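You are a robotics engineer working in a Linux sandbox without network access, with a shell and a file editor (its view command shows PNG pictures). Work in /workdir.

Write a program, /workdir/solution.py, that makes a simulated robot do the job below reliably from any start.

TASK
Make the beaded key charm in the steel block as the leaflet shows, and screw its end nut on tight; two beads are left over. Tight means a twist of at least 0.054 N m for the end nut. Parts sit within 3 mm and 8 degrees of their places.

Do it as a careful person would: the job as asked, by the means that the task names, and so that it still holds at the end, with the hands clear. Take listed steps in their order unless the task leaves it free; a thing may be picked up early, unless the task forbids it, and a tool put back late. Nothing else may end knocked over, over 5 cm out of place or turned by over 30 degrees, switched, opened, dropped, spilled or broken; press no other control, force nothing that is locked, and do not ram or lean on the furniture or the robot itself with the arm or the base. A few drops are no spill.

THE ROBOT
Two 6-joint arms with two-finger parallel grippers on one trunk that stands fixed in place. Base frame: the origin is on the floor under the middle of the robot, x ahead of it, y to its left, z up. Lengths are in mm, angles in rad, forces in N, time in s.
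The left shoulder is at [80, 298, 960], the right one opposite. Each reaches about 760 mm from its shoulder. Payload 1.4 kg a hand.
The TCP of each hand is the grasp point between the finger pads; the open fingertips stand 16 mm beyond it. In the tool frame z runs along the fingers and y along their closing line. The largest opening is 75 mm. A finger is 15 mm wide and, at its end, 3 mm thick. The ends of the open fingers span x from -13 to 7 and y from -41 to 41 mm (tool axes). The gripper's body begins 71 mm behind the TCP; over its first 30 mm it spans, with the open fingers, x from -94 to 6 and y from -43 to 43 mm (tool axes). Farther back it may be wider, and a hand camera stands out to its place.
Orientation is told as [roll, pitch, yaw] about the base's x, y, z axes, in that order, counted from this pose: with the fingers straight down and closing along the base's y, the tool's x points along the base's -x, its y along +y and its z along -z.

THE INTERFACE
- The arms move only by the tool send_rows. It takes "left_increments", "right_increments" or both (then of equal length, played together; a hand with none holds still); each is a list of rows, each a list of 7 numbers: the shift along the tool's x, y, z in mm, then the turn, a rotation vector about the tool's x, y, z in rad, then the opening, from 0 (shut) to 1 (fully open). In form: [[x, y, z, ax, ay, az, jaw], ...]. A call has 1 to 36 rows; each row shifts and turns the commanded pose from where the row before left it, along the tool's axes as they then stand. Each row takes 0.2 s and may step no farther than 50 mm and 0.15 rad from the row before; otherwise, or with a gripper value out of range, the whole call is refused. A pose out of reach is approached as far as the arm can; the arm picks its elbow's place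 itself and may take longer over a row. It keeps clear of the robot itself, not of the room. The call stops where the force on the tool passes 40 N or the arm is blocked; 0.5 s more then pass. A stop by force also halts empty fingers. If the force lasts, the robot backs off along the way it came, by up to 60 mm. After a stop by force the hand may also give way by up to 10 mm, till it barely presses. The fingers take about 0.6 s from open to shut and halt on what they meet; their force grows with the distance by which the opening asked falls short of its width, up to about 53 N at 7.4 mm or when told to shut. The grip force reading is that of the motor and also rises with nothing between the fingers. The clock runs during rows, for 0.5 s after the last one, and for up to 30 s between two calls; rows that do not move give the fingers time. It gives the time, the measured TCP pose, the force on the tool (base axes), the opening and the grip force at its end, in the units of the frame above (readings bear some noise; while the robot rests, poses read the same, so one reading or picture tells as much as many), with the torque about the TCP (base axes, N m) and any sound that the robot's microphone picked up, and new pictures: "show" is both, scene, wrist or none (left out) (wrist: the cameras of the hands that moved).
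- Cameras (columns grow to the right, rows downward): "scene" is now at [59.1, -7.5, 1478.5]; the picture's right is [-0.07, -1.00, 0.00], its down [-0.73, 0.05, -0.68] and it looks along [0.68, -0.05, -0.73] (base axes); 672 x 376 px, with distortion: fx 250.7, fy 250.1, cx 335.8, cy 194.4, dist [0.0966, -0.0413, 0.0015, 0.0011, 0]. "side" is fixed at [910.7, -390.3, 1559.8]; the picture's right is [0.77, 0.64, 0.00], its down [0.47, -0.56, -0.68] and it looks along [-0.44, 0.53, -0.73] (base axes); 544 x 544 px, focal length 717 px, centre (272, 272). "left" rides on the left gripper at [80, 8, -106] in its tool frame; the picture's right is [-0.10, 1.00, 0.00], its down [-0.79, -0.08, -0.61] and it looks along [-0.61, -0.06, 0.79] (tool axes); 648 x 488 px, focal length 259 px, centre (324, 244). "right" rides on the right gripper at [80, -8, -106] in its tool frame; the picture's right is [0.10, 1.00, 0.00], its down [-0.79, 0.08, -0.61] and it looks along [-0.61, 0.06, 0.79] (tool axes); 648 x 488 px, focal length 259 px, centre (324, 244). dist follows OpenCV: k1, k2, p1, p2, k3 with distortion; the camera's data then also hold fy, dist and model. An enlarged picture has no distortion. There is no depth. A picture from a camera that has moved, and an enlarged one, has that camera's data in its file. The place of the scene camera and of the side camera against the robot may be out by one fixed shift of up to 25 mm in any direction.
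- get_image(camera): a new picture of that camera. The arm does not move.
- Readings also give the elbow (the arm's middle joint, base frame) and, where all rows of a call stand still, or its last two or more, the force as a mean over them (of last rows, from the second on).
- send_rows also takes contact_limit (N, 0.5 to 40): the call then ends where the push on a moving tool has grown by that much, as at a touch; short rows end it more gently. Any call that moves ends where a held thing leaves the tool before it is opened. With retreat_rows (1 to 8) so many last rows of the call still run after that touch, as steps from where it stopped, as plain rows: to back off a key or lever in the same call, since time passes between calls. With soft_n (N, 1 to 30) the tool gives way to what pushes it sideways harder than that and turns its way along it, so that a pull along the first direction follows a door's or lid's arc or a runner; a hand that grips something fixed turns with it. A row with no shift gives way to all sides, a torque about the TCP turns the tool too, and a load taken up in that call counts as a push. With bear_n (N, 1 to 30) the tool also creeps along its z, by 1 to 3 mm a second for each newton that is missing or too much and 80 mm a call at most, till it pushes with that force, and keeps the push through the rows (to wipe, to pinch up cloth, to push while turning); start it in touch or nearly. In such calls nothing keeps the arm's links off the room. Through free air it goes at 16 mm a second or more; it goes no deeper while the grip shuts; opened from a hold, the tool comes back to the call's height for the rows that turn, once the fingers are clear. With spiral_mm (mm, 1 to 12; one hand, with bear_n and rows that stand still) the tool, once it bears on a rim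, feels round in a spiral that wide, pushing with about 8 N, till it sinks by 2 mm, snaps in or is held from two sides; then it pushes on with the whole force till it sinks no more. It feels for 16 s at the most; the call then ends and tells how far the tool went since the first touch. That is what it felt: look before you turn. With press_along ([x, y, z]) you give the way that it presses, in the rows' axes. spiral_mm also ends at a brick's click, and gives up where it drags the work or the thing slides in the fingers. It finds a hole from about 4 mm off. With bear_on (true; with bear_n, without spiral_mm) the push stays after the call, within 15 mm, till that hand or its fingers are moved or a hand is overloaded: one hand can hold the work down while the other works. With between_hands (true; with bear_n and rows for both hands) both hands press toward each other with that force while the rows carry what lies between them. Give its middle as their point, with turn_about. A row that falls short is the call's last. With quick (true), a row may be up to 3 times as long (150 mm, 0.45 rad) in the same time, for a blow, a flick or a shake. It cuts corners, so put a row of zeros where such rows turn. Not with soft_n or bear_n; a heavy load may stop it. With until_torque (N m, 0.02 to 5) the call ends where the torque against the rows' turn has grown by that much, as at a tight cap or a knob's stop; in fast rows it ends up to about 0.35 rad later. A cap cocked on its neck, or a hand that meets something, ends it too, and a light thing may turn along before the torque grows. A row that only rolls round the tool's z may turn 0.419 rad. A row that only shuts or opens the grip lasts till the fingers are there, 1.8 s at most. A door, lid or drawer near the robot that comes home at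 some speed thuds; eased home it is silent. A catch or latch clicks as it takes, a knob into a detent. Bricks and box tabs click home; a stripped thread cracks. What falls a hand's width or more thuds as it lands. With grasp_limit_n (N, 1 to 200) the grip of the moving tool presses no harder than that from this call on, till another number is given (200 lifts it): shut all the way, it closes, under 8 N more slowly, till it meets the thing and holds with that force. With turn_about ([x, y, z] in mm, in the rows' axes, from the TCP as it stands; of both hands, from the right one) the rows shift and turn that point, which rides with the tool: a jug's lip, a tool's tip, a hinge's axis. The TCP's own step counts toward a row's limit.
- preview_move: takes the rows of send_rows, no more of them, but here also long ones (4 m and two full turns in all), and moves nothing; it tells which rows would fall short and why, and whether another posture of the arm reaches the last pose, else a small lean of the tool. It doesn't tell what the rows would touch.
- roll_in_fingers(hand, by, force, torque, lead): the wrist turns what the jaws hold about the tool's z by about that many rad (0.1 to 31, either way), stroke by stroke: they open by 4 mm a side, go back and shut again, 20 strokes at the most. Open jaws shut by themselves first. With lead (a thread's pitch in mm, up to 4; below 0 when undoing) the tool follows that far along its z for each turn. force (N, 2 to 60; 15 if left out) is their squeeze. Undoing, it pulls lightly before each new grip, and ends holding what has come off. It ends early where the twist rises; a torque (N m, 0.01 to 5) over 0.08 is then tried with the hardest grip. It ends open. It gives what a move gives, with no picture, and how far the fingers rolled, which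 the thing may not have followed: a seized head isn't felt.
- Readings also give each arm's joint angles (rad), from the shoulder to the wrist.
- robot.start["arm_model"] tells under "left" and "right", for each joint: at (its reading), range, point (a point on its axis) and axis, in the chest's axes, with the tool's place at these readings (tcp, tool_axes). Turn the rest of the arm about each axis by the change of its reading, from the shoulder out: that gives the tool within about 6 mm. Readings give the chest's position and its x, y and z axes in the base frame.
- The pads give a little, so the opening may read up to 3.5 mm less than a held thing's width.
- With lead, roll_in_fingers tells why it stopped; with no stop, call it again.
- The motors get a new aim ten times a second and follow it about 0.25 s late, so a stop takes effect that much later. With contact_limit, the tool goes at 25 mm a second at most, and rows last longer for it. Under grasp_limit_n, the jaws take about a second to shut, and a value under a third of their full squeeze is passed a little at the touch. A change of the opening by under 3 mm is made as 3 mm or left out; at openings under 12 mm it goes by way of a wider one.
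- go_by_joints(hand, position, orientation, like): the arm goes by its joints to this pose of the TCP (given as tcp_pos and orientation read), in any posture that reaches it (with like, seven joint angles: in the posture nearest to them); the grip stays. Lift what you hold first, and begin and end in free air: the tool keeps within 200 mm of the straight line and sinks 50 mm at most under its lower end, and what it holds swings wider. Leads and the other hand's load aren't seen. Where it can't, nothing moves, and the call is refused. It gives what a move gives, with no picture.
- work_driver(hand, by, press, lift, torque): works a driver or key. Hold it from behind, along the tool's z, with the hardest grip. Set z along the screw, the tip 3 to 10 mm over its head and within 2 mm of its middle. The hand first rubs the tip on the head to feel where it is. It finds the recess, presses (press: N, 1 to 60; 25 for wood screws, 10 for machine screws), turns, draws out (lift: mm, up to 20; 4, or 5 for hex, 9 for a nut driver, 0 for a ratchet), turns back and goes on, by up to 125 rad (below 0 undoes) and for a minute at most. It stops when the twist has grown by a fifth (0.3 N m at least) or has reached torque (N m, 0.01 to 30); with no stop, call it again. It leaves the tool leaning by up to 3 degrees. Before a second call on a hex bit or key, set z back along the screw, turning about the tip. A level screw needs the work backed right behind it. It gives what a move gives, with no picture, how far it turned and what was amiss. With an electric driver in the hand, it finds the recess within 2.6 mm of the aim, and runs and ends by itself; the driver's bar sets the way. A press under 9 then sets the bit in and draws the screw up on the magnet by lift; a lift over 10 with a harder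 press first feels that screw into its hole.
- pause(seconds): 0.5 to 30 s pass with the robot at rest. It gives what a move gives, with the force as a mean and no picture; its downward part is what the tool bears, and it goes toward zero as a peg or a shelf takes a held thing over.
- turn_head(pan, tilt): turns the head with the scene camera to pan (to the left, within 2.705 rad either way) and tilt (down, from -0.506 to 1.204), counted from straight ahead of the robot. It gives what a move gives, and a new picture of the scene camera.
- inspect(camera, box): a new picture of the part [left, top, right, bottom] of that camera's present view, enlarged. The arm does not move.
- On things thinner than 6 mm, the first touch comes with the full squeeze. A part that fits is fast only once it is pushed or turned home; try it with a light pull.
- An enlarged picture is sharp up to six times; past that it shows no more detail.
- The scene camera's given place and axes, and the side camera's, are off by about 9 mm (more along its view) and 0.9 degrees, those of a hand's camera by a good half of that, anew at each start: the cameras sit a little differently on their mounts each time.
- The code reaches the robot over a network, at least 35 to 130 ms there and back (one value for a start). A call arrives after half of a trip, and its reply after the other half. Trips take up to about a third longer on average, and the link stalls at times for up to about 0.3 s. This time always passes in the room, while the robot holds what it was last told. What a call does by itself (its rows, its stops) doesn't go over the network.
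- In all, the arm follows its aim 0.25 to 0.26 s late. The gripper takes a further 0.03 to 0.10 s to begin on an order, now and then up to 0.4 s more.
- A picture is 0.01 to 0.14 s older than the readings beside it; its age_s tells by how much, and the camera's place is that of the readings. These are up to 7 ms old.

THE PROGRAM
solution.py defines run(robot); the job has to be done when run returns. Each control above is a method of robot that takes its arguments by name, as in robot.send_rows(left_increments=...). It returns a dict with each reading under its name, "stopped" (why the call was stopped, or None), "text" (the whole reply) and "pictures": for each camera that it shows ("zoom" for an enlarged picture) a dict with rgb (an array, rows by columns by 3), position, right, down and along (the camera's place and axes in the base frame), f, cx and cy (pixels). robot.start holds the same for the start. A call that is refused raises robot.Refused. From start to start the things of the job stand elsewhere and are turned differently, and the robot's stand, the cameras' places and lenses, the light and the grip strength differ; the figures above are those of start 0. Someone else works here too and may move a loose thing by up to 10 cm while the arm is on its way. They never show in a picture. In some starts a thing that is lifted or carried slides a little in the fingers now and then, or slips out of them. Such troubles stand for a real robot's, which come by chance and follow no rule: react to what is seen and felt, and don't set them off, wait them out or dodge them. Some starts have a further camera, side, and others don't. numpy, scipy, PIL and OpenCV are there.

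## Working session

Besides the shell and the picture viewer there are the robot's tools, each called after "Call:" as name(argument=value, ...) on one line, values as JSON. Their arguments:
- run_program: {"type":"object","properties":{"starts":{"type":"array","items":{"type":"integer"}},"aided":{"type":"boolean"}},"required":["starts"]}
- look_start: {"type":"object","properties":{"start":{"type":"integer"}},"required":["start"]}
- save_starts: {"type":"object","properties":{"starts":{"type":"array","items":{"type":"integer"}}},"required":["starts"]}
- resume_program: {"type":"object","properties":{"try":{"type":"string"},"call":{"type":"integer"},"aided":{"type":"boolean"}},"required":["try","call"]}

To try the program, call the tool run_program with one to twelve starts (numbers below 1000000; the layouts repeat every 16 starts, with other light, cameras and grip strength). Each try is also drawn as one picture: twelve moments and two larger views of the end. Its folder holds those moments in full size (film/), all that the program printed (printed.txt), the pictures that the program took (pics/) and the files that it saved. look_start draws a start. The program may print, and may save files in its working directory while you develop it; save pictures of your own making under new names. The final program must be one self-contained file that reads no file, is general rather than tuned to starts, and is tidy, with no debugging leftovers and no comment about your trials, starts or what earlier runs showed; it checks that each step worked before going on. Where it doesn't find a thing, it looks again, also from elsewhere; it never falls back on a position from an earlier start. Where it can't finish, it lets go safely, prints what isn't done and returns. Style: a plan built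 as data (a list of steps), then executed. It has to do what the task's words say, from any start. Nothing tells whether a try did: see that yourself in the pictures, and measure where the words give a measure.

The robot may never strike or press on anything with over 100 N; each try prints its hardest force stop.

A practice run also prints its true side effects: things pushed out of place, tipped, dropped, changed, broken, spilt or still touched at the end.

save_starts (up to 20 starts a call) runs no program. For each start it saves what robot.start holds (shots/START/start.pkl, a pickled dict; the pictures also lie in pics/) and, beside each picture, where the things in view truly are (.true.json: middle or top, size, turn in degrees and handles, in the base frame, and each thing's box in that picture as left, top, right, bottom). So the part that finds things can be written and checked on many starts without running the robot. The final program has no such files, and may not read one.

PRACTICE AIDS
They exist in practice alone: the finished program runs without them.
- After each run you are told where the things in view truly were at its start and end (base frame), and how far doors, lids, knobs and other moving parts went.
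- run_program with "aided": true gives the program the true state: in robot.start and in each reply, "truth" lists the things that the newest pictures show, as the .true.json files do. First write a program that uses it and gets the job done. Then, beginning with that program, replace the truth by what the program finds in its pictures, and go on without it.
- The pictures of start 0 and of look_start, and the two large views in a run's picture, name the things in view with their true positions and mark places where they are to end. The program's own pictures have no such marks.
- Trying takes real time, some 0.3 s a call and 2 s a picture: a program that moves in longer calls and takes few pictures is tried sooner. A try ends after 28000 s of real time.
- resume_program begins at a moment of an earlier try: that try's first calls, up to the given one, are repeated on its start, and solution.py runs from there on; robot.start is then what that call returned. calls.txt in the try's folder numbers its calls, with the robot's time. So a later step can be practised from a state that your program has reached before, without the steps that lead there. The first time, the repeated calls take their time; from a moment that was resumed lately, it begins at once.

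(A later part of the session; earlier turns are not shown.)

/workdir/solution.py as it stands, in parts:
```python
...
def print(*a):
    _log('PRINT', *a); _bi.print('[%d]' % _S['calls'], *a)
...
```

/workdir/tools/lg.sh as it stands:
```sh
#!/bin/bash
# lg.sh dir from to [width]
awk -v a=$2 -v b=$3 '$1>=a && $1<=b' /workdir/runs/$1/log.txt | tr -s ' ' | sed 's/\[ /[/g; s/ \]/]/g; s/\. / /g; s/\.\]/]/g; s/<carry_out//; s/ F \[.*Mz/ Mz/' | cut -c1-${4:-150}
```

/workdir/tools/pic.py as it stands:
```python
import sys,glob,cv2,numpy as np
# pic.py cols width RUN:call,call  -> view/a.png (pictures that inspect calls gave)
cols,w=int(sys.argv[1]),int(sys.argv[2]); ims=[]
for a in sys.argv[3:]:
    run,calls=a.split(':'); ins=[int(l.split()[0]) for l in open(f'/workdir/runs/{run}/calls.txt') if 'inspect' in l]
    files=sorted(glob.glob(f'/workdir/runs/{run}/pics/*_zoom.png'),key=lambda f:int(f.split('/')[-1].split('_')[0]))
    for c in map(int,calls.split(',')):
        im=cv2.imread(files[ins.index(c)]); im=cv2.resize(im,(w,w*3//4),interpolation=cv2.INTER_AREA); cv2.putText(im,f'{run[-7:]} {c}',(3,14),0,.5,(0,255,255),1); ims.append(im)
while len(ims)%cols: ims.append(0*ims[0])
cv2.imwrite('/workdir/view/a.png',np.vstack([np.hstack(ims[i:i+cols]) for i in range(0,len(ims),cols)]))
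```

```bash
cd /workdir && cp -r src dev/src_056; grep -E "agree |  block" runs/056_start653/log.txt | cut -c1-170; f(){ tools/lg.sh $1 $2 $3 140 | grep -v -E "rest|colour|MEM|CHECK"; }; f 056_start653 96 108; echo; f 056_start653 222 236; echo; f 056_start653 650 664; echo; f 056_start649 460 473
```

```text
  48    66   agree [78. 80. 69. 71. 71. 74. 76. 69. 72. 66. 76. 69. 81. 79. 70. 92. 90. 64. 84.]
  48    66   agree [78. 80. 69. 73. 71. 74. 76. 69. 71. 67. 77. 70. 81. 79. 70. 92. 90. 64. 84.]
  48    66   block [457.5 119.9 740. ] leaflet [604.9  94.1 740. ] [-0.1 -0.2  0.8  1.7 -1.2 -0.2] [0.1 0.2 0.3 0.3 0.5 4.1]
 236   312 PRINT thread the teal faceted bead: the hands do not agree on the place for the teal faceted bead
 664   785 PRINT start the end nut: the hands do not agree on the place for the end nut
 96 136 r travel<pick_up<take 8 at [393.3 -159.9 822.3] yl 93 45 lag [0.4 -0.6 0.6] [-0.1 0 0] o 28.6 0 Mz 0.01
 98 138 obs examine q [70 66] shift [1 -1.1 2] [0.8 -1.4 1.2] z [0.6 -0 100]
 98 138 part brass spacer bead [394 -153.6 745.7] tilt 0 TRUE [2 2.6 -0.7] tilt 0 yaw 172.0
 98 138 grip right brass spacer bead cost 2.3 yl 95 45 hold [3.9 -0 13.9] [-70.7 0 -70.7] open 29 cpu 0.2
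 99 139 r travel<pick_up<take 2 at [393.5 -160.6 783] yl 95 45 lag [1.1 -0 1.2] [0 0 -0.2] o 28.6 0 Mz 0.01
 101 141 r settle<pick_up 1 at [393 -159.9 772.9] yl 95 45 lag [1.5 -0.7 1.3] [0.1 -0.4 -0.1] o 28.6 0 Mz 0.08
 102 142 r settle<pick_up 1 at [394.4 -160.9 773.8] yl 95 45 lag [0.1 0.3 0.5] [-0.2 -0.1 -0.1] o 28.6 0 Mz 0.01
 103 143 r creep<pick_up 1 at [395.2 -160.5 768.8] yl 95 45 lag [-0.7 -0.2 -0.5] [0.1 0.2 -0.1] o 28.6 0 Mz -0.01
 104 144 r creep<pick_up 1 at [395.3 -160.5 763.1] yl 95 45 lag [-0.8 -0.1 -0.8] [-0.3 -0.1 0.1] o 28.6 0 Mz 0.00
 105 145 r creep<pick_up 1 at [393.7 -160.9 757.6] yl 95 45 lag [0.9 0.3 -0.2] [0.1 -0.2 -0] o 28.6 0 Mz -0.01
 106 147 r close<pick_up<take 0 at [394.2 -160.9 757.6] yl 95 45 lag [0.3 0.3 -0.2] [0.1 0.1 0.2] o 0.0 15 Mz -0.04
 107 148 r open<pick_up<take 0 at [401.5 -159.9 758.3] yl 95 45 lag [-6.9 -0.7 -0.9] [-0.3 2 0.2] o 29.0 0 Mz -0.01
 108 150 r pick_up<take 1 at [394.9 -160.6 804.5] yl 95 45 lag [-0.4 -0 -1.2] [0 0.5 -0] o 29.0 0 Mz 0.00
 108 150 PRINT thread the brass spacer bead: the fingers missed the brass spacer bead

 222 293 l travel<pick_up<take 2 at [377.4 15.1 791.3] yl -103 22 lag [0.6 -0.6 0.1] [-0.1 -0 0] o 35.1 0 Mz 0.04
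 224 295 l settle<pick_up 1 at [377.4 14.6 781.8] yl -103 22 lag [0.6 -0.2 -0.3] [-0.1 0 0.1] o 35.1 0 Mz 0.06
 225 296 l creep<pick_up 1 at [377.4 15.2 776.1] yl -103 22 lag [0.6 -0.8 -0.7] [-0.1 -0.1 0] o 35.1 0 Mz 0.01
 226 297 l creep<pick_up 1 at [378.2 14.3 769.7] yl -103 22 lag [-0.2 0.1 -0.3] [0 0.1 -0.2] o 35.1 0 Mz -0.05
 227 298 l creep<pick_up 1 at [377.4 13.4 766] yl -103 23 lag [0.6 1.1 -0.9] [0 -0 0.3] o 35.1 0 Mz 0.06
 228 300 l close<pick_up<take 0 at [378.7 13.1 765.9] yl -103 23 lag [-0.7 1.3 -0.8] [0.3 0.1 0.2] o 21.1 16 Mz 0.00
 229 301 l pick_up<take 2 at [378.6 14.4 810] yl -103 23 lag [-0.6 -0 0.4] [0.1 -0.1 -0] o 21.1 16 Mz -0.02
 230 304 l travel<bring<insert 9 at [456.7 122.5 915.5] yl -62 23 lag [-0.5 -0.2 2.2] [0.4 0 -0.1] o 21.1 16 Mz -0.05
 232 310 r travel<bring<insert 19 at [464.9 8.6 921.7] yl 100 68 lag [1.3 -0.3 -0.1] [-0.2 -0.1 -0.1] o 30.8 0 Mz -0.04
 236 312 obs find_held q [61 43] shift [-0.6 1.3 2.2] [1.3 -0.4 1.5] z [-0 1 100]
 236 312 threads 2
 236 312 obs find_target q [28] shift [-0.3 -0.5 0.3] z [0.1 0 100]
 236 312 obs find_target q [59] shift [-0.1 -0.2 0.6] z [-0.3 0.1 100]
 236 312 heights [851.1 882]
 236 312 PRINT thread the teal faceted bead: the hands do not agree on the place for the teal faceted bead

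 650 776 l travel<bring<insert 17 at [449.7 216.1 932.6] yl -90 60 lag [-0.7 0.5 -0.7] [0.1 0.2 0.4] o 31.0 0 Mz 0.04
 654 778 obs find_held q [58 36] shift [-0.4 -0.4 1] [-4.5 -1.1 0.5] z [-0 -1.4 100]
 654 778 obs find_target q [50] shift [-0.5 -2.6 2.5] z [3.6 0.5 99.9]
 654 778 obs find_target q [51] shift [-0.6 -1.2 1.8] z [2.4 0.4 100]
 654 778 heights [883.7 882.5]
 654 778 hold [3.4 0.1 9.7] [-61 0 -79.2] target [-0.7 -3 115.1] load [-0.2 0 25.3] yaw 19.6 apart 137
 655 780 r settle<line_up 1 at [454.1 112.8 905.1] yl 62 39 lag [1.1 0.6 4.2] [0.1 -0.4 -0.1] o 14.6 11 Mz -0.11
 656 781 r settle<line_up 1 at [453.7 113.5 910.4] yl 62 39 lag [1.4 -0.1 -1.1] [0.4 -0.2 -0.2] o 14.6 11 Mz 0.03
 657 782 r settle<line_up 1 at [455.5 113.5 910.4] yl 62 39 lag [-0.4 -0.1 -1.1] [0 0 -0] o 14.6 11 Mz -0.04
 660 783 obs find_held q [72 21] shift [-0 -0 0.1] [-2.1 -0.9 -0.5] z [-1.4 -5.3 99.9]
 660 783 obs find_target q [45] shift [1.5 0.1 0] z [1.5 1 100]
 660 783 obs find_target q [52] shift [-1.7 2.7 -0.6] z [2.4 0.3 100]
 660 783 heights [886.8 880.9]
 661 784 r shift<line_up 1 at [454.2 112.7 914.4] yl 62 39 lag [1 0.7 2.9] [0.3 -0.2 0] o 14.6 11 Mz -0.01
 664 785 obs find_held q [68 24] shift [-0.1 -0.5 0.1] [-1.6 1.2 2.6] z [4 5.4 99.8]
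 664 785 obs find_target q [50] shift [1.4 -1 0.7] z [3.1 0 100]
 664 785 obs find_target q [53] shift [-2.7 -0.1 -3.3] z [2.4 0.6 100]
 664 785 heights [888.6 878.1]
 664 785 PRINT start the end nut: the hands do not agree on the place for the end nut

 462 577 obs find_held q [45 25] shift [-0.1 0.6 1.9] [0.8 2 3.6] z [-8.8 -15.9 98.3]
 462 577 obs find_target q [62] shift [-0.8 0.4 1.4] z [1.8 1.9 100]
 462 577 obs find_target q [59] shift [3 -1.3 -1.1] z [1.7 1.7 100]
 462 577 heights [878.4 883.1]
 462 577 hold [2.1 0.3 12.3] [-64.1 1.1 -76.7] target [2.8 9.5 112.7] load [-4.2 -12.2 26.9] yaw -50.5 apart 135
 463 579 r settle<line_up 1 at [504.5 22.5 906.9] yl 63 34 lag [-0.6 0.8 1.5] [0.3 -0.6 -0.2] o 14.3 16 Mz -0.10
 464 580 r settle<line_up 1 at [503 23.6 904.7] yl 63 34 lag [0.8 -0.3 3.8] [0.3 -0.5 0.2] o 14.3 16 Mz 0.08
 465 581 r settle<line_up 1 at [503.3 22.9 906.4] yl 63 35 lag [0.5 0.5 2] [0.3 -0.3 -0.1] o 14.3 16 Mz -0.03
 466 582 r settle<line_up 1 at [503.3 22.9 906.5] yl 63 35 lag [0.5 0.5 1.9] [0.3 -0.3 -0.1] o 14.3 16 Mz -0.01
 469 583 obs find_held q [60 25] shift [-0.1 0.4 -0.1] [0.3 0.2 1.1] z [-5.8 -6.3 99.6]
 469 583 obs find_target q [64] shift [-3.2 -8 2.3] z [1.4 1.9 100]
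 469 583 obs find_target q [60] shift [0.5 -8.6 0.2] z [1.8 2.1 100]
 469 583 heights [877.6 883.6]
 470 584 r shift<line_up 1 at [503.8 23.3 917.9] yl 63 35 lag [0 0 -1.4] [0 -0.1 -0.1] o 14.3 16 Mz 0.04
 473 585 obs find_held q [65 20] shift [-1.2 -2.5 1.2] [-0.1 -2.1 0.7] z [0 16.4 98.6]
 473 585 obs find_target q [62] shift [-2.5 -7.4 1.4] z [0.6 0.2 100]
 473 585 obs find_target q [58] shift [0.3 -8.3 1.2] z [1.9 2.1 100]
 473 585 heights [877.6 884.1]
 473 585 PRINT start the end nut: the hands do not agree on the place for the end nut
```

```bash
cd /workdir && python - <<'E'
import glob,cv2,numpy as np
fs=[]
for r,cs in (('056_start653',(654,660,664)),('056_start649',(462,469,473))):
    for c in cs: fs+=sorted(glob.glob(f'runs/{r}/obs/{c}_*find_held_1.jpg'))
for r,cs in (('056_start653',(654,660,664)),('056_start649',(462,469,473))):
    for c in cs: fs+=sorted(glob.glob(f'runs/{r}/obs/{c}_*find_held_0.jpg'))
ims=[cv2.resize(cv2.imread(f),(213,213)) for f in fs]
cv2.imwrite('view/a.png',np.vstack([np.hstack(ims[:6]),np.hstack(ims[6:])]))
E
python tools/pic.py 2 640 056_start653:660 056_start649:469; cp view/a.png view/b.png; python - <<'E'
import glob,cv2,numpy as np
fs=[]
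for k in (1,0):
  for r,cs in (('056_start653',(654,660,664)),('056_start649',(462,469,473))):
    for c in cs: fs+=sorted(glob.glob(f'/workdir/runs/{r}/obs/{c}_*find_held_{k}.jpg'))
ims=[cv2.resize(cv2.imread(f),(213,213)) for f in fs]
b=cv2.resize(cv2.imread('/workdir/view/b.png'),(1278,480))
cv2.imwrite('/workdir/view/a.png',np.vstack([np.hstack(ims[:6]),np.hstack(ims[6:]),b]))
E
```

```text
(no output)
```

View /workdir/view/a.png

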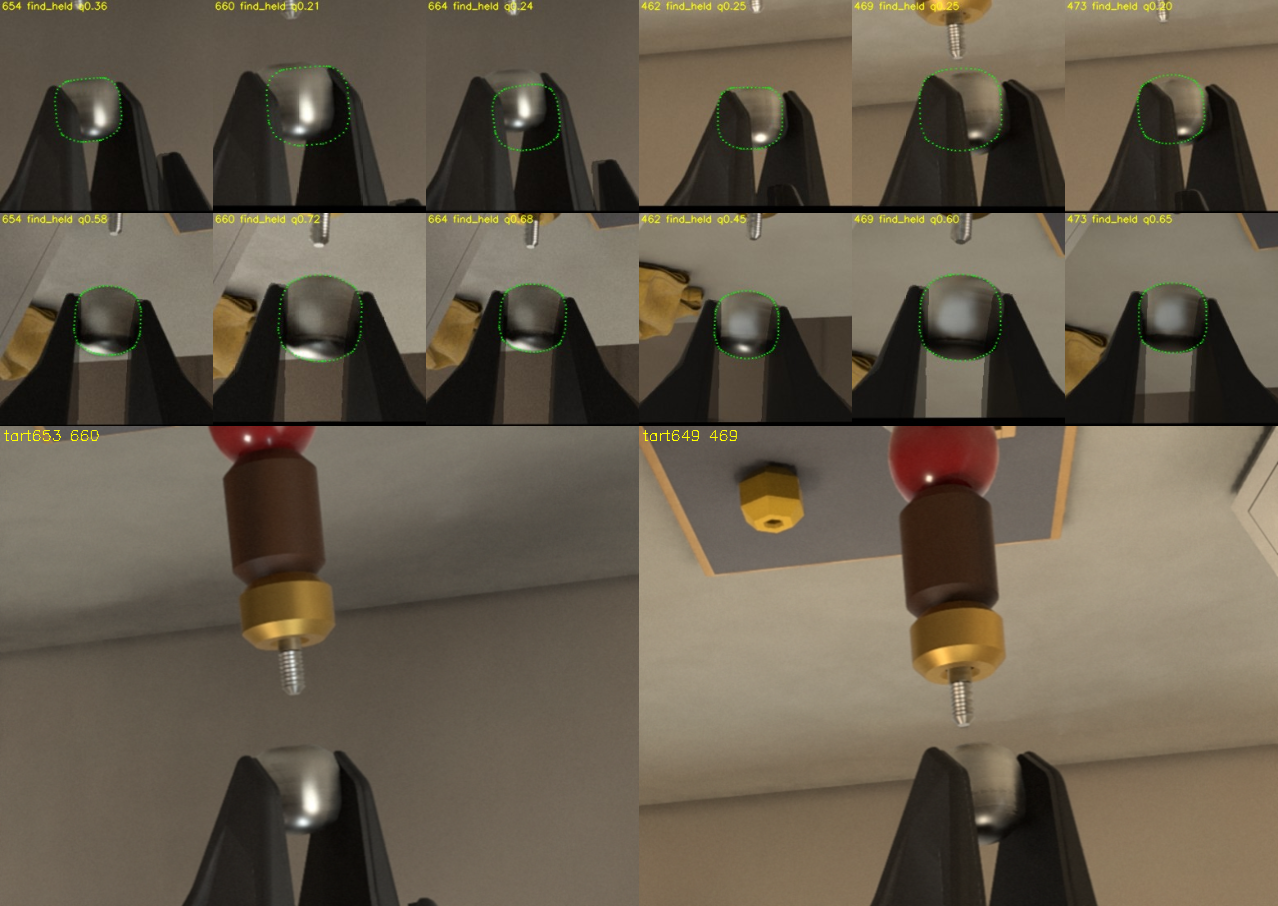

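```bash
cd /workdir && cat src/*.py > solution.py && diff dev/solution_052.py solution.py; awk 'length>120' solution.py | wc -l; python -c "import solution; print('ok')"; cp solution.py dev/solution_057.py
rm -rf __pycache__
```

```text
924,926c924,926
<     """The camera's pose on the tool, from the open fingers, which stay dark in all of its pictures."""
<     view = View.of({**pictures[0], 'rgb': np.max([p['rgb'] for p in pictures], 0)}, given)
<     depths = Pose(np.arange(-16, 17, 4)[:, None] * unit(given.p))
---
>     """The camera's pose on the tool, from the open fingers, which alone stay the same in all of its pictures."""
>     view = View.of({**pictures[0], 'rgb': np.median([p['rgb'] for p in pictures], 0)}, given)
>     depths = Pose(np.arange(-20, 21, 4)[:, None] * unit(given.p))
931c931
<     if found.support(start.nudged(x)) < 0.4 * found.length:
---
>     if found.support(start.nudged(x)) < 0.5 * found.length:
1578,1579c1578,1579
<     cost = excess(-room, -0.3, 0.17) + excess(-camera_height(tool), -38, 10) + np.minimum(again, 1)
<     return np.where(room > 0.07, cost, np.inf)
---
>     cost = excess(-room, -0.3, 0.17) + excess(-camera_height(tool), -38, 10)
>     return np.where(room > 0.07, cost + np.minimum(again, 1) + excess(again, 1, 2), np.inf)
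2077c2077,2078
<         arrived = arm.creep(grip.tool, grip.way, 6) < 3
---
>         short = arm.creep(grip.tool, grip.way, 6)
>         arrived = short < 3 or short < 7 and hand_clearance(arm.tool, arm.opening, self.room.ground()) < 6.5
0
ok
```

Call:
run_program(starts=[660,661,662,663,664,665,666,667,668,669,670,671], aided=false)

```text
start 660: the program ran to its end; ended at 890 s after 637 calls; force stops 0; side effects: none; picture: runs/057_start660/film.png
truly, at the start (base frame, mm): charm bar middle [477.0, -122.0, 810.0], turned -90.0 degrees; brass spacer bead middle [516.0, 182.0, 745.0], turned 172.0 degrees; round birch bead middle [423.0, 179.0, 755.0], turned -106.0 degrees; teal faceted bead middle [398.0, -120.0, 754.0], turned 43.0 degrees; white disc bead middle [419.0, 111.0, 745.0], turned 126.0 degrees; round red bead middle [560.0, 282.0, 748.0], turned 59.0 degrees; walnut barrel bead middle [414.0, 241.0, 756.0], turned 95.0 degrees; brass spacer bead middle [368.0, -246.0, 745.0], turned 5.0 degrees; end nut middle [522.0, -168.0, 747.0], turned -87.0 degrees; bead board middle [429.0, 207.0, 743.0], turned -87.0 degrees; round blue bead middle [467.0, 157.0, 754.0], turned -87.0 degrees; slotted steel block middle [462.0, 18.0, 754.0], turned -90.0 degrees; yellow faceted bead middle [412.0, -164.0, 753.0], turned -90.0 degrees; bar board middle [442.0, -162.0, 748.0], turned -90.0 degrees
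truly, at the end (base frame, mm): charm bar middle [462.0, 18.0, 817.0], turned -92.0 degrees; brass spacer bead middle [462.0, 18.0, 867.0], turned -150.0 degrees; round birch bead middle [462.0, 18.0, 790.0], turned -164.0 degrees; teal faceted bead middle [461.0, 19.0, 807.0], turned 9.0 degrees; white disc bead middle [462.0, 18.0, 821.0], turned 165.0 degrees; round red bead middle [462.0, 18.0, 835.0], turned -9.0 degrees; walnut barrel bead middle [462.0, 18.0, 852.0], turned 99.0 degrees; brass spacer bead middle [462.0, 18.0, 776.0], turned -4.0 degrees; end nut middle [462.0, 18.0, 881.0], turned -6.0 degrees; bead board middle [429.0, 207.0, 743.0], turned -87.0 degrees; yellow faceted bead middle [412.0, -164.0, 753.0], turned -90.0 degrees; round blue bead middle [467.0, 157.0, 754.0], turned -87.0 degrees; bar board middle [442.0, -162.0, 748.0], turned -90.0 degrees
The charm is made and its nut is tight.

start 661: the program ran to its end; ended at 847 s after 583 calls; force stops 0; side effects: none; picture: runs/057_start661/film.png
truly, at the start (base frame, mm): charm bar middle [527.0, -72.0, 810.0], turned -90.0 degrees; brass spacer bead middle [563.0, 250.0, 748.0], turned 119.0 degrees; round birch bead middle [509.0, 246.0, 755.0], turned 7.0 degrees; teal faceted bead middle [462.0, -60.0, 754.0], turned -90.0 degrees; white disc bead middle [458.0, 178.0, 751.0], turned -105.0 degrees; round red bead middle [562.0, 352.0, 748.0], turned 34.0 degrees; walnut barrel bead middle [485.0, 334.0, 750.0], turned 91.0 degrees; brass spacer bead middle [415.0, -149.0, 745.0], turned 95.0 degrees; end nut middle [410.0, -59.0, 747.0], turned 104.0 degrees; bead board middle [492.0, 248.0, 743.0], turned -90.0 degrees; round blue bead middle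 [528.0, 196.0, 754.0], turned -90.0 degrees; slotted steel block middle [512.0, 68.0, 754.0], turned -90.0 degrees; yellow faceted bead middle [462.0, -114.0, 753.0], turned -90.0 degrees; bar board middle [492.0, -112.0, 748.0], turned -90.0 degrees
truly, at the end (base frame, mm): charm bar middle [512.0, 68.0, 817.0], turned -92.0 degrees; brass spacer bead middle [512.0, 68.0, 867.0], turned 68.0 degrees; round birch bead middle [511.0, 68.0, 790.0], turned -52.0 degrees; teal faceted bead middle [511.0, 68.0, 807.0], turned -135.0 degrees; white disc bead middle [512.0, 69.0, 821.0], turned -63.0 degrees; round red bead middle [512.0, 69.0, 835.0], turned -22.0 degrees; walnut barrel bead middle [512.0, 68.0, 852.0], turned -56.0 degrees; brass spacer bead middle [512.0, 69.0, 776.0], turned 164.0 degrees; end nut middle [512.0, 68.0, 881.0], turned -126.0 degrees; bead board middle [492.0, 248.0, 743.0], turned -90.0 degrees; yellow faceted bead middle [461.0, -115.0, 753.0], turned -90.0 degrees; round blue bead middle [528.0, 196.0, 754.0], turned -90.0 degrees
thread the brass spacer bead: no hand can get at the brass spacer bead
The charm is made and its nut is tight.

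start 662: the program ran to its end; ended at 870 s after 609 calls; force stops 0; side effects: none; picture: runs/057_start662/film.png
truly, at the start (base frame, mm): charm bar middle [541.0, -113.0, 810.0], turned -88.0 degrees; brass spacer bead middle [451.0, 202.0, 751.0], turned -79.0 degrees; round birch bead middle [417.0, 188.0, 755.0], turned -74.0 degrees; teal faceted bead middle [475.0, -70.0, 750.0], turned 116.0 degrees; white disc bead middle [423.0, 118.0, 751.0], turned -18.0 degrees; round red bead middle [616.0, 262.0, 748.0], turned -9.0 degrees; walnut barrel bead middle [418.0, 254.0, 756.0], turned -31.0 degrees; brass spacer bead middle [444.0, -234.0, 748.0], turned -58.0 degrees; end nut middle [547.0, -43.0, 747.0], turned 145.0 degrees; bead board middle [445.0, 197.0, 743.0], turned -74.0 degrees; round blue bead middle [494.0, 156.0, 754.0], turned -74.0 degrees; slotted steel block middle [512.0, 18.0, 754.0], turned -90.0 degrees; yellow faceted bead middle [477.0, -157.0, 753.0], turned -88.0 degrees; bar board middle [507.0, -154.0, 748.0], turned -88.0 degrees
truly, at the end (base frame, mm): charm bar middle [512.0, 18.0, 817.0], turned -91.0 degrees; brass spacer bead middle [513.0, 18.0, 776.0], turned -43.0 degrees; round birch bead middle [512.0, 18.0, 790.0], turned -140.0 degrees; teal faceted bead middle [512.0, 18.0, 807.0], turned 101.0 degrees; white disc bead middle [512.0, 18.0, 821.0], turned 33.0 degrees; round red bead middle [512.0, 18.0, 835.0], turned -67.0 degrees; walnut barrel bead middle [512.0, 18.0, 852.0], turned -10.0 degrees; brass spacer bead middle [512.0, 18.0, 867.0], turned 84.0 degrees; end nut middle [512.0, 18.0, 881.0], turned -49.0 degrees; bead board middle [445.0, 197.0, 743.0], turned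 -74.0 degrees; yellow faceted bead middle [476.0, -158.0, 753.0], turned -88.0 degrees
The charm is made and its nut is tight.

start 663: the program ran to its end; ended at 1087 s after 721 calls; force stops 0; side effects: none; picture: runs/057_start663/film.png
truly, at the start (base frame, mm): charm bar middle [527.0, -172.0, 810.0], turned -90.0 degrees; brass spacer bead middle [551.0, 156.0, 751.0], turned 48.0 degrees; round birch bead middle [490.0, 116.0, 755.0], turned -60.0 degrees; teal faceted bead middle [437.0, -124.0, 748.0], turned 52.0 degrees; white disc bead middle [472.0, 68.0, 750.0], turned 101.0 degrees; round red bead middle [575.0, 262.0, 748.0], turned 96.0 degrees; walnut barrel bead middle [485.0, 196.0, 756.0], turned 77.0 degrees; brass spacer bead middle [447.0, -296.0, 745.0], turned 19.0 degrees; end nut middle [496.0, -268.0, 753.0], turned -118.0 degrees; yellow faceted bead middle [462.0, -214.0, 753.0], turned -90.0 degrees; bar board middle [492.0, -212.0, 748.0], turned -90.0 degrees
truly, at the end (base frame, mm): charm bar middle [512.0, -32.0, 817.0], turned -89.0 degrees; brass spacer bead middle [512.0, -32.0, 776.0], turned 75.0 degrees; round birch bead middle [512.0, -32.0, 790.0], turned -118.0 degrees; teal faceted bead middle [512.0, -32.0, 807.0], turned 31.0 degrees; white disc bead middle [511.0, -32.0, 821.0], turned 130.0 degrees; round red bead middle [511.0, -32.0, 835.0], turned 20.0 degrees; walnut barrel bead middle [511.0, -32.0, 852.0], turned 82.0 degrees; brass spacer bead middle [512.0, -32.0, 867.0], turned -173.0 degrees; end nut middle [512.0, -32.0, 881.0], turned -154.0 degrees; yellow faceted bead middle [461.0, -214.0, 753.0], turned -90.0 degrees; bar board middle [491.0, -212.0, 748.0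], turned -90.0 degrees
start the end nut: the end nut has slipped from the fingers
start the end nut: the end nut has slipped from the fingers
The charm is made and its nut is tight.

start 664: the program ran to its end; ended at 853 s after 593 calls; force stops 0; side effects: none; picture: runs/057_start664/film.png
truly, at the start (base frame, mm): charm bar middle [477.0, -72.0, 810.0], turned -90.0 degrees; brass spacer bead middle [488.0, 254.0, 751.0], turned 49.0 degrees; round birch bead middle [366.0, 232.0, 755.0], turned 92.0 degrees; teal faceted bead middle [385.0, -22.0, 748.0], turned -149.0 degrees; white disc bead middle [421.0, 209.0, 751.0], turned 111.0 degrees; round red bead middle [538.0, 294.0, 748.0], turned -39.0 degrees; walnut barrel bead middle [371.0, 316.0, 756.0], turned -16.0 degrees; brass spacer bead middle [434.0, -202.0, 745.0], turned 103.0 degrees; end nut middle [368.0, -112.0, 747.0], turned 45.0 degrees; bead board middle [429.0, 261.0, 743.0], turned -87.0 degrees; round blue bead middle [467.0, 211.0, 754.0], turned -87.0 degrees; yellow faceted bead middle [412.0, -114.0, 753.0], turned -90.0 degrees; slotted steel block middle [462.0, 68.0, 754.0], turned -90.0 degrees; bar board middle [442.0, -112.0, 748.0], turned -90.0 degrees; leaflet middle [731.0, 58.0, 873.0], turned -106.0 degrees
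truly, at the end (base frame, mm): charm bar middle [462.0, 68.0, 817.0], turned -88.0 degrees; brass spacer bead middle [462.0, 68.0, 776.0], turned 81.0 degrees; round birch bead middle [462.0, 68.0, 790.0], turned -6.0 degrees; teal faceted bead middle [462.0, 68.0, 807.0], turned -174.0 degrees; white disc bead middle [462.0, 69.0, 821.0], turned 145.0 degrees; round red bead middle [462.0, 69.0, 835.0], turned -114.0 degrees; walnut barrel bead middle [462.0, 69.0, 852.0], turned -156.0 degrees; brass spacer bead middle [462.0, 69.0, 867.0], turned 79.0 degrees; end nut middle [462.0, 68.0, 881.0], turned 109.0 degrees; bead board middle [429.0, 261.0, 743.0], turned -87.0 degrees; round blue bead middle [467.0, 211.0, 754.0], turned -87.0 degrees; yellow faceted bead middle [411.0, -115.0, 753.0], turned -90.0 degrees; bar board middle [441.0, -113.0, 748.0], turned -90.0 degrees
The charm is made and its nut is tight.

start 665: the program ran to its end; ended at 918 s after 607 calls; force stops 0; side effects: none; picture: runs/057_start665/film.png
truly, at the start (base frame, mm): charm bar middle [527.0, -122.0, 810.0], turned -90.0 degrees; brass spacer bead middle [528.0, 198.0, 751.0], turned -90.0 degrees; round birch bead middle [386.0, 240.0, 749.0], turned -91.0 degrees; teal faceted bead middle [460.0, -118.0, 754.0], turned 86.0 degrees; white disc bead middle [429.0, 156.0, 751.0], turned 85.0 degrees; round red bead middle [569.0, 287.0, 748.0], turned 103.0 degrees; walnut barrel bead middle [475.0, 272.0, 756.0], turned 73.0 degrees; brass spacer bead middle [423.0, -247.0, 745.0], turned 90.0 degrees; end nut middle [571.0, -86.0, 747.0], turned 98.0 degrees; yellow faceted bead middle [462.0, -164.0, 753.0], turned -90.0 degrees; bar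 board middle [492.0, -162.0, 748.0], turned -90.0 degrees; slotted steel block middle [512.0, 18.0, 754.0], turned -90.0 degrees; round blue bead middle [528.0, 146.0, 754.0], turned -90.0 degrees; bead board middle [492.0, 198.0, 743.0], turned -90.0 degrees; leaflet middle [725.0, -21.0, 873.0], turned -94.0 degrees
truly, at the end (base frame, mm): charm bar middle [512.0, 18.0, 817.0], turned -92.0 degrees; brass spacer bead middle [512.0, 18.0, 776.0], turned -77.0 degrees; round birch bead middle [511.0, 18.0, 790.0], turned 151.0 degrees; teal faceted bead middle [512.0, 17.0, 807.0], turned 41.0 degrees; white disc bead middle [511.0, 18.0, 821.0], turned 118.0 degrees; round red bead middle [512.0, 17.0, 835.0], turned 36.0 degrees; walnut barrel bead middle [512.0, 18.0, 852.0], turned 81.0 degrees; brass spacer bead middle [512.0, 18.0, 867.0], turned 82.0 degrees; end nut middle [512.0, 18.0, 881.0], turned 101.0 degrees; bead board middle [492.0, 198.0, 743.0], turned -90.0 degrees; yellow faceted bead middle [461.0, -165.0, 753.0], turned -90.0 degrees
start the end nut: the hands do not agree on the place for the end nut
The charm is made and its nut is tight.

start 666: the program ran to its end; ended at 876 s after 600 calls; force stops 0; side effects: none; picture: runs/057_start666/film.png
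truly, at the start (base frame, mm): charm bar middle [477.0, -122.0, 810.0], turned -90.0 degrees; brass spacer bead middle [465.0, 222.0, 751.0], turned 165.0 degrees; round birch bead middle [327.0, 177.0, 749.0], turned -29.0 degrees; teal faceted bead middle [406.0, -65.0, 750.0], turned -179.0 degrees; white disc bead middle [399.0, 139.0, 751.0], turned 177.0 degrees; round red bead middle [526.0, 315.0, 748.0], turned -20.0 degrees; walnut barrel bead middle [424.0, 236.0, 756.0], turned 87.0 degrees; brass spacer bead middle [395.0, -248.0, 745.0], turned 149.0 degrees; end nut middle [504.0, -77.0, 747.0], turned -87.0 degrees; yellow faceted bead middle [412.0, -164.0, 753.0], turned -90.0 degrees; bar board middle [442.0, -162.0, 748.0], turned -90.0 degrees; slotted steel block middle [462.0, 18.0, 754.0], turned -90.0 degrees; bead board middle [452.0, 207.0, 743.0], turned -87.0 degrees; round blue bead middle [491.0, 157.0, 754.0], turned -87.0 degrees
truly, at the end (base frame, mm): charm bar middle [462.0, 18.0, 817.0], turned -92.0 degrees; brass spacer bead middle [462.0, 18.0, 776.0], turned -158.0 degrees; round birch bead middle [462.0, 18.0, 790.0], turned -143.0 degrees; teal faceted bead middle [462.0, 18.0, 807.0], turned -131.0 degrees; white disc bead middle [462.0, 18.0, 821.0], turned -144.0 degrees; round red bead middle [463.0, 18.0, 835.0], turned -79.0 degrees; walnut barrel bead middle [462.0, 18.0, 852.0], turned 115.0 degrees; brass spacer bead middle [462.0, 18.0, 867.0], turned 118.0 degrees; end nut middle [462.0, 18.0, 881.0], turned -95.0 degrees; bead board middle [452.0, 207.0, 743.0], turned -87.0 degrees; yellow faceted bead middle [411.0, -165.0, 753.0], turned -90.0 degrees; bar board middle [441.0, -162.0, 748.0], turned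 -90.0 degrees; round blue bead middle [491.0, 157.0, 754.0], turned -87.0 degrees
The charm is made and its nut is tight.

start 667: the program ran to its end; ended at 852 s after 611 calls; force stops 0; side effects: none; picture: runs/057_start667/film.png
truly, at the start (base frame, mm): charm bar middle [577.0, -22.0, 810.0], turned -90.0 degrees; brass spacer bead middle [531.0, 315.0, 751.0], turned 45.0 degrees; round birch bead middle [463.0, 341.0, 755.0], turned -171.0 degrees; teal faceted bead middle [505.0, 24.0, 750.0], turned -150.0 degrees; white disc bead middle [506.0, 221.0, 750.0], turned 136.0 degrees; round red bead middle [549.0, 408.0, 748.0], turned -2.0 degrees; walnut barrel bead middle [464.0, 385.0, 750.0], turned -43.0 degrees; brass spacer bead middle [491.0, -100.0, 751.0], turned -64.0 degrees; end nut middle [527.0, -110.0, 753.0], turned 161.0 degrees; yellow faceted bead middle [512.0, -64.0, 753.0], turned -90.0 degrees
truly, at the end (base frame, mm): charm bar middle [562.0, 118.0, 817.0], turned -92.0 degrees; brass spacer bead middle [561.0, 118.0, 776.0], turned 46.0 degrees; round birch bead middle [561.0, 118.0, 790.0], turned -146.0 degrees; teal faceted bead middle [562.0, 117.0, 807.0], turned 161.0 degrees; white disc bead middle [561.0, 118.0, 821.0], turned 156.0 degrees; round red bead middle [562.0, 118.0, 835.0], turned -65.0 degrees; walnut barrel bead middle [562.0, 118.0, 852.0], turned -172.0 degrees; brass spacer bead middle [562.0, 118.0, 867.0], turned -38.0 degrees; end nut middle [562.0, 118.0, 881.0], turned -169.0 degrees; bead board middle [525.0, 302.0, 743.0], turned -87.0 degrees
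thread the round birch bead: the round birch bead is not where it was seen
The charm is made and its nut is tight.

start 668: the program ran to its end; ended at 913 s after 664 calls; force stops 0; side effects: none; picture: runs/057_start668/film.png
truly, at the start (base frame, mm): charm bar middle [527.0, -72.0, 810.0], turned -90.0 degrees; brass spacer bead middle [543.0, 230.0, 751.0], turned -128.0 degrees; round birch bead middle [469.0, 240.0, 755.0], turned -81.0 degrees; teal faceted bead middle [409.0, -96.0, 750.0], turned -84.0 degrees; white disc bead middle [487.0, 167.0, 749.0], turned -48.0 degrees; round red bead middle [585.0, 300.0, 748.0], turned 165.0 degrees; walnut barrel bead middle [487.0, 336.0, 750.0], turned 161.0 degrees; brass spacer bead middle [417.0, -173.0, 748.0], turned 93.0 degrees; end nut middle [572.0, -196.0, 747.0], turned -70.0 degrees; yellow faceted bead middle [462.0, -114.0, 753.0], turned -90.0 degrees; bar board middle [492.0, -112.0, 748.0], turned -90.0 degrees; slotted steel block middle [512.0, 68.0, 754.0], turned -90.0 degrees; round blue bead middle [528.0, 196.0, 754.0], turned -90.0 degrees; bead board middle [492.0, 248.0, 743.0], turned -90.0 degrees
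truly, at the end (base frame, mm): charm bar middle [512.0, 68.0, 817.0], turned -92.0 degrees; brass spacer bead middle [511.0, 68.0, 776.0], turned -100.0 degrees; round birch bead middle [512.0, 68.0, 790.0], turned -131.0 degrees; teal faceted bead middle [512.0, 68.0, 807.0], turned -87.0 degrees; white disc bead middle [512.0, 68.0, 821.0], turned -32.0 degrees; round red bead middle [512.0, 68.0, 835.0], turned 108.0 degrees; walnut barrel bead middle [512.0, 68.0, 852.0], turned 1.0 degrees; brass spacer bead middle [512.0, 68.0, 867.0], turned -22.0 degrees; end nut middle [512.0, 68.0, 881.0], turned 41.0 degrees; bead board middle [492.0, 248.0, 743.0], turned -90.0 degrees; yellow faceted bead middle [461.0, -114.0, 753.0], turned -90.0 degrees; round blue bead middle [528.0, 196.0, 754.0], turned -90.0 degrees
thread the teal faceted bead: the teal faceted bead does not go in its place
The charm is made and its nut is tight.

start 669: the program ran to its end; ended at 867 s after 602 calls; force stops 0; side effects: none; picture: runs/057_start669/film.png
truly, at the start (base frame, mm): charm bar middle [477.0, -22.0, 810.0], turned -90.0 degrees; brass spacer bead middle [520.0, 330.0, 751.0], turned -72.0 degrees; round birch bead middle [459.0, 312.0, 755.0], turned -112.0 degrees; teal faceted bead middle [387.0, 9.0, 754.0], turned -91.0 degrees; white disc bead middle [440.0, 221.0, 750.0], turned -152.0 degrees; round red bead middle [534.0, 416.0, 748.0], turned 45.0 degrees; walnut barrel bead middle [405.0, 396.0, 748.0], turned 174.0 degrees; brass spacer bead middle [396.0, -151.0, 745.0], turned 172.0 degrees; end nut middle [514.0, -142.0, 747.0], turned 154.0 degrees; yellow faceted bead middle [412.0, -64.0, 753.0], turned -90.0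 degrees; bar board middle [442.0, -62.0, 748.0], turned -90.0 degrees; bead board middle [457.0, 301.0, 743.0], turned -92.0 degrees
truly, at the end (base frame, mm): charm bar middle [462.0, 118.0, 817.0], turned -92.0 degrees; brass spacer bead middle [462.0, 118.0, 867.0], turned -63.0 degrees; round birch bead middle [462.0, 117.0, 790.0], turned 177.0 degrees; teal faceted bead middle [461.0, 118.0, 807.0], turned -82.0 degrees; white disc bead middle [462.0, 117.0, 821.0], turned -137.0 degrees; round red bead middle [461.0, 118.0, 835.0], turned -7.0 degrees; walnut barrel bead middle [462.0, 118.0, 852.0], turned 9.0 degrees; brass spacer bead middle [462.0, 118.0, 776.0], turned 140.0 degrees; end nut middle [462.0, 118.0, 881.0], turned -86.0 degrees; bead board middle [457.0, 301.0, 743.0], turned -92.0 degrees; round blue bead middle [492.0, 248.0, 754.0], turned -92.0 degrees; yellow faceted bead middle [411.0, -65.0, 753.0], turned -90.0 degrees; bar board middle [442.0, -64.0, 748.0], turned -90.0 degrees
thread the teal faceted bead: the rod is not made out from both hands
thread the white disc bead: the rod is not made out from both hands
The charm is made and its nut is tight.

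start 670: the program ran to its end; ended at 941 s after 651 calls; force stops 0; side effects: none; picture: runs/057_start670/film.png
truly, at the start (base frame, mm): charm bar middle [593.0, -121.0, 810.0], turned -95.0 degrees; brass spacer bead middle [559.0, 206.0, 751.0], turned -89.0 degrees; round birch bead middle [469.0, 183.0, 755.0], turned 18.0 degrees; teal faceted bead middle [505.0, -60.0, 750.0], turned 162.0 degrees; white disc bead middle [515.0, 155.0, 751.0], turned 68.0 degrees; round red bead middle [569.0, 313.0, 748.0], turned -110.0 degrees; walnut barrel bead middle [492.0, 257.0, 756.0], turned -89.0 degrees; brass spacer bead middle [521.0, -207.0, 751.0], turned -95.0 degrees; end nut middle [559.0, -233.0, 753.0], turned 160.0 degrees; bead board middle [523.0, 205.0, 743.0], turned -89.0 degrees; round blue bead middle [560.0, 154.0, 754.0], turned -89.0 degrees; slotted steel block middle [562.0, 18.0, 754.0], turned -90.0 degrees; yellow faceted bead middle [525.0, -158.0, 753.0], turned -95.0 degrees
truly, at the end (base frame, mm): charm bar middle [562.0, 18.0, 817.0], turned -92.0 degrees; brass spacer bead middle [562.0, 17.0, 867.0], turned 56.0 degrees; round birch bead middle [562.0, 18.0, 790.0], turned -61.0 degrees; teal faceted bead middle [562.0, 17.0, 807.0], turned -81.0 degrees; white disc bead middle [562.0, 18.0, 821.0], turned 36.0 degrees; round red bead middle [562.0, 18.0, 835.0], turned -168.0 degrees; walnut barrel bead middle [562.0, 18.0, 852.0], turned -60.0 degrees; brass spacer bead middle [561.0, 17.0, 776.0], turned -114.0 degrees; end nut middle [562.0, 18.0, 881.0], turned -104.0 degrees; bead board middle [523.0, 206.0, 743.0], turned -89.0 degrees
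start the end nut: the right arm cannot reach there
The charm is made and its nut is tight.

start 671: the program ran to its end; ended at 860 s after 579 calls; force stops 0; side effects: none; picture: runs/057_start671/film.png
truly, at the start (base frame, mm): charm bar middle [505.0, -169.0, 810.0], turned -92.0 degrees; brass spacer bead middle [452.0, 143.0, 751.0], turned 166.0 degrees; round birch bead middle [409.0, 130.0, 755.0], turned 74.0 degrees; teal faceted bead middle [366.0, -172.0, 748.0], turned 11.0 degrees; white disc bead middle [432.0, 81.0, 751.0], turned 135.0 degrees; round red bead middle [548.0, 245.0, 748.0], turned -33.0 degrees; walnut barrel bead middle [412.0, 200.0, 756.0], turned -90.0 degrees; brass spacer bead middle [436.0, -258.0, 751.0], turned -92.0 degrees; end nut middle [374.0, -280.0, 747.0], turned 166.0 degrees; yellow faceted bead middle [438.0, -208.0, 753.0], turned -92.0 degrees; bar board middle [468.0, -207.0, 748.0], turned -92.0 degrees
truly, at the end (base frame, mm): charm bar middle [462.0, -32.0, 817.0], turned -92.0 degrees; brass spacer bead middle [462.0, -32.0, 867.0], turned -167.0 degrees; round birch bead middle [462.0, -32.0, 790.0], turned 4.0 degrees; teal faceted bead middle [462.0, -32.0, 807.0], turned -39.0 degrees; white disc bead middle [462.0, -32.0, 821.0], turned 158.0 degrees; round red bead middle [462.0, -32.0, 835.0], turned -96.0 degrees; walnut barrel bead middle [462.0, -32.0, 852.0], turned -70.0 degrees; brass spacer bead middle [461.0, -32.0, 776.0], turned -120.0 degrees; end nut middle [462.0, -32.0, 881.0], turned 177.0 degrees; yellow faceted bead middle [437.0, -208.0, 753.0], turned -92.0 degrees; bar board middle [467.0, -207.0, 748.0], turned -92.0 degrees; bead board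 middle [442.0, 148.0, 743.0], turned -90.0 degrees
The charm is made and its nut is tight.
```

```bash
cd /workdir; awk '$1>=425 && $1<=600{printf "%s:%.0f:%s ", $1,$2,substr($4,1,1)}' runs/057_start663/calls.txt | fold -w 200; echo; echo; awk '$1>=410 && $1<=540{printf "%s:%.0f:%s ", $1,$2,substr($4,1,1)}' runs/052_start654/calls.txt | fold -w 200; echo; grep -E " grip |PRINT|put_down" runs/056_start654/log.txt | tail -12 | cut -c1-150
```

```text
425:493:i 426:500:s 427:501:p 428:501:i 429:504:s 430:505:p 431:505:i 432:506:s 433:507:p 434:508:s 435:509:s 436:510:s 437:510:s 438:511:s 439:513:s 440:514:s 441:517:s 442:519:p 443:523:s 444:527:s 
445:527:i 446:528:i 447:528:i 448:528:i 449:528:i 450:528:i 451:528:i 452:536:s 453:537:p 454:538:i 455:542:s 456:546:s 457:547:p 458:547:i 459:551:s 460:552:p 461:552:i 462:556:s 463:557:p 464:558:p 
465:558:i 466:561:s 467:562:p 468:562:i 469:565:s 470:566:p 471:567:s 472:568:s 473:568:s 474:569:s 475:570:s 476:572:s 477:573:s 478:577:s 479:578:p 480:579:s 481:580:s 482:581:s 483:582:s 484:583:s 
485:586:s 486:588:p 487:588:i 488:592:s 489:593:p 490:594:i 491:601:s 492:602:p 493:603:i 494:606:s 495:607:p 496:607:i 497:610:s 498:612:p 499:612:i 500:613:s 501:614:p 502:615:s 503:616:s 504:617:s 
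505:618:s 506:620:s 507:621:s 508:625:s 509:628:s 510:630:p 511:633:s 512:634:i 513:634:i 514:635:i 515:635:i 516:635:i 517:635:i 518:635:i 519:643:s 520:644:p 521:644:i 522:648:s 523:652:s 524:653:p 
525:653:i 526:656:s 527:657:p 528:658:i 529:662:s 530:663:p 531:663:i 532:671:s 533:672:p 534:672:i 535:680:s 536:681:p 537:681:i 538:685:s 539:686:p 540:686:i 541:689:s 542:690:p 543:691:s 544:692:s 
545:693:s 546:693:s 547:695:s 548:696:s 549:700:s 550:701:p 551:702:s 552:702:s 553:703:s 554:704:s 555:705:s 556:706:s 557:710:s 558:710:p 559:711:i 560:715:s 561:716:p 562:716:i 563:724:s 564:725:p 
565:725:i 566:728:s 567:729:p 568:729:i 569:733:s 570:734:p 571:734:i 572:736:s 573:737:p 574:737:s 575:738:s 576:739:s 577:740:s 578:742:s 579:743:s 580:747:s 581:754:s 582:755:p 583:759:s 584:760:p 
585:762:p 586:762:i 587:762:i 588:763:s 589:764:s 590:764:s 591:765:s 592:766:s 593:767:s 594:768:s 595:768:s 596:769:s 597:770:p 598:770:i 599:770:i 600:775:s 

410:468:s 411:470:p 412:470:s 413:471:s 414:472:s 415:473:s 416:474:s 417:476:s 418:478:s 419:480:p 420:481:s 421:482:p 422:483:p 423:484:p 424:484:i 425:484:i 426:485:s 427:486:p 428:486:i 429:486:i 
430:487:s 431:488:p 432:488:i 433:488:i 434:489:s 435:490:s 436:491:s 437:491:s 438:492:s 439:493:s 440:494:s 441:495:p 442:495:i 443:495:i 444:496:s 445:497:s 446:498:s 447:498:i 448:501:s 449:502:p 
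450:502:i 451:506:s 452:508:p 453:508:i 454:514:s 455:515:p 456:515:i 457:518:s 458:520:p 459:520:i 460:522:s 461:523:p 462:523:i 463:525:s 464:526:p 465:527:s 466:527:s 467:528:s 468:529:s 469:530:s 
470:530:s 471:532:s 472:534:s 473:536:p 474:540:s 475:544:s 476:544:i 477:545:i 478:545:i 479:545:i 480:545:i 481:545:i 482:546:i 483:553:s 484:554:p 485:554:i 486:558:s 487:559:p 488:559:i 489:562:s 
490:563:p 491:563:i 492:566:s 493:567:p 494:567:s 495:568:s 496:569:s 497:570:s 498:572:s 499:573:s 500:575:s 501:577:p 502:581:s 503:581:i 504:582:i 505:582:i 506:582:i 507:582:i 508:582:i 509:582:i 
510:589:s 511:590:p 512:590:i 513:595:s 514:596:p 515:596:i 516:600:s 517:601:p 518:602:i 519:604:s 520:605:p 521:606:i 522:607:s 523:608:p 524:609:s 525:609:s 526:610:s 527:611:s 528:612:s 529:614:s 
530:615:s 531:619:s 532:620:p 533:624:s 534:625:p 535:626:p 536:626:i 537:626:i 538:627:s 539:628:p 540:628:i 
 350   412   grip left walnut barrel bead cost 1.7 yl -89 45 hold [ 1.1  0.  11.1] [-70.7  -0.  -70.7] open 29 cpu 0.2
 350   412   grip left walnut barrel bead cost 1.7 yl -89 45 hold [ 1.1  0.  11.1] [-70.7  -0.  -70.7] open 29 cpu 0.2
 353   416   grip left walnut barrel bead cost 1.7 yl -87 45 hold [ 1.1  0.  11.1] [-70.7  -0.  -70.7] open 29 cpu 0.2
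 356   419   grip left walnut barrel bead cost 1.6 yl -89 45 hold [ 0.  0. 10.] [-70.7  -0.  -70.7] open 29 cpu 0.2
 393   458   grip left brass spacer bead cost 3.0 yl -96 45 hold [ 4.6  0.  14.6] [-70.7  -0.  -70.7] open 29 cpu 0.2
 393   458   grip left brass spacer bead cost 3.0 yl -96 45 hold [ 4.6  0.  14.6] [-70.7  -0.  -70.7] open 29 cpu 0.2
 396   462   grip left brass spacer bead cost 2.8 yl -92 45 hold [ 3.9  0.  13.9] [-70.7  -0.  -70.7] open 29 cpu 0.2
 399   465   grip left brass spacer bead cost 2.8 yl -90 45 hold [ 3.9  0.  13.9] [-70.7  -0.  -70.7] open 29 cpu 0.2
 443   518   grip right end nut cost 2.4 yl 79 45 hold [ 3.2 -0.  13.2] [-70.7   0.  -70.7] open 29 cpu 0.1
 446   525   grip right end nut cost 2.2 yl 83 45 hold [ 2.1 -0.  12.1] [-70.7   0.  -70.7] open 29 cpu 0.1
 449   529   grip right end nut cost 2.2 yl 81 45 hold [ 2.1 -0.  12.1] [-70.7   0.  -70.7] open 29 cpu 0.1
 609   883 PRINT The charm is made and its nut is tight.
```

View /workdir/runs/057_start663/film.png

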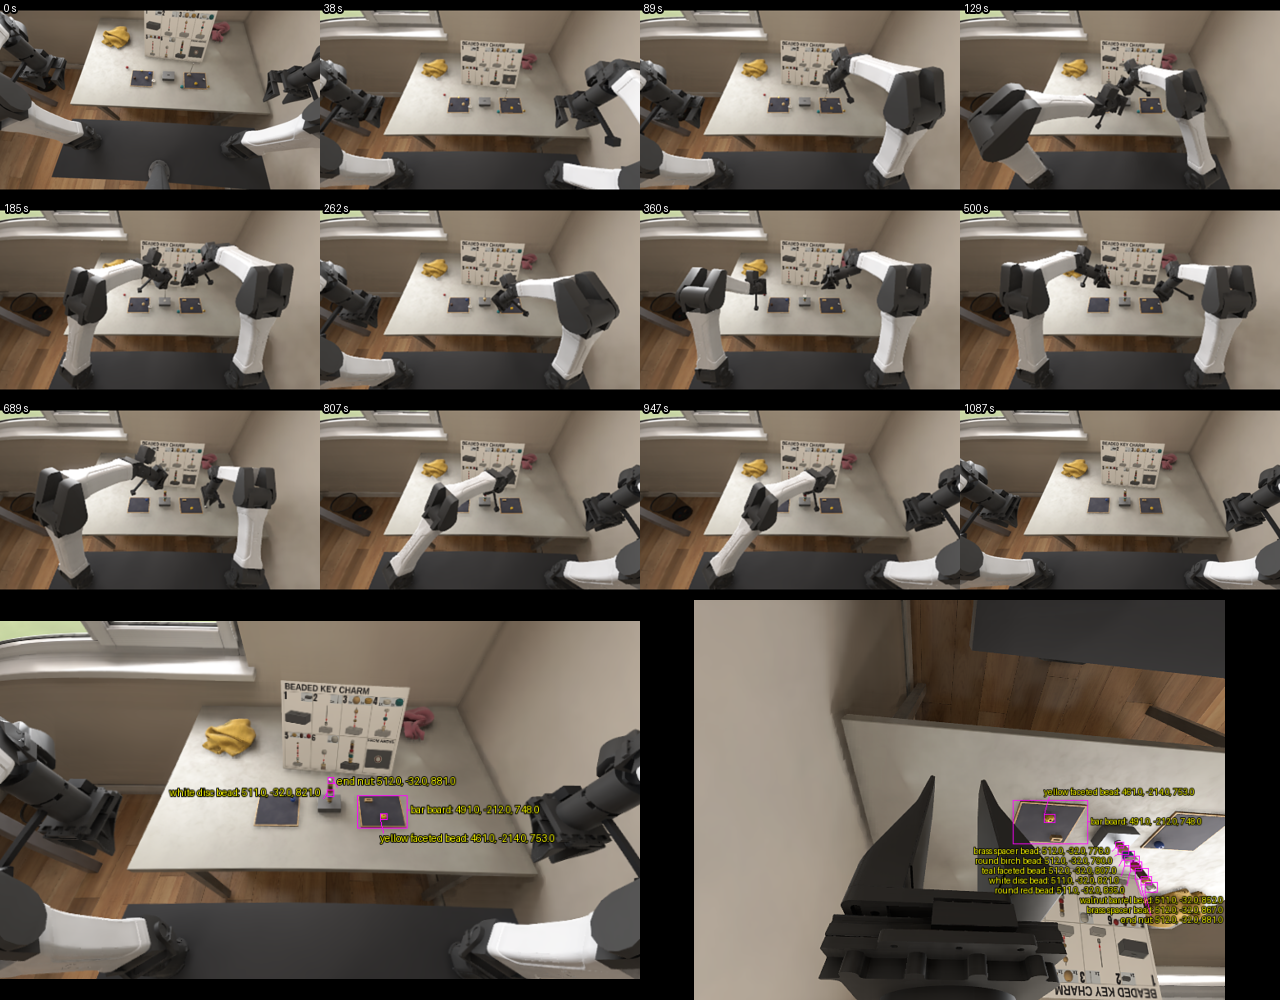

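```bash
cd /workdir && cmp solution.py dev/solution_057.py; df -h /workdir | tail -1
```

```text
/dev/vda        252G   38G   44G  47% /
```

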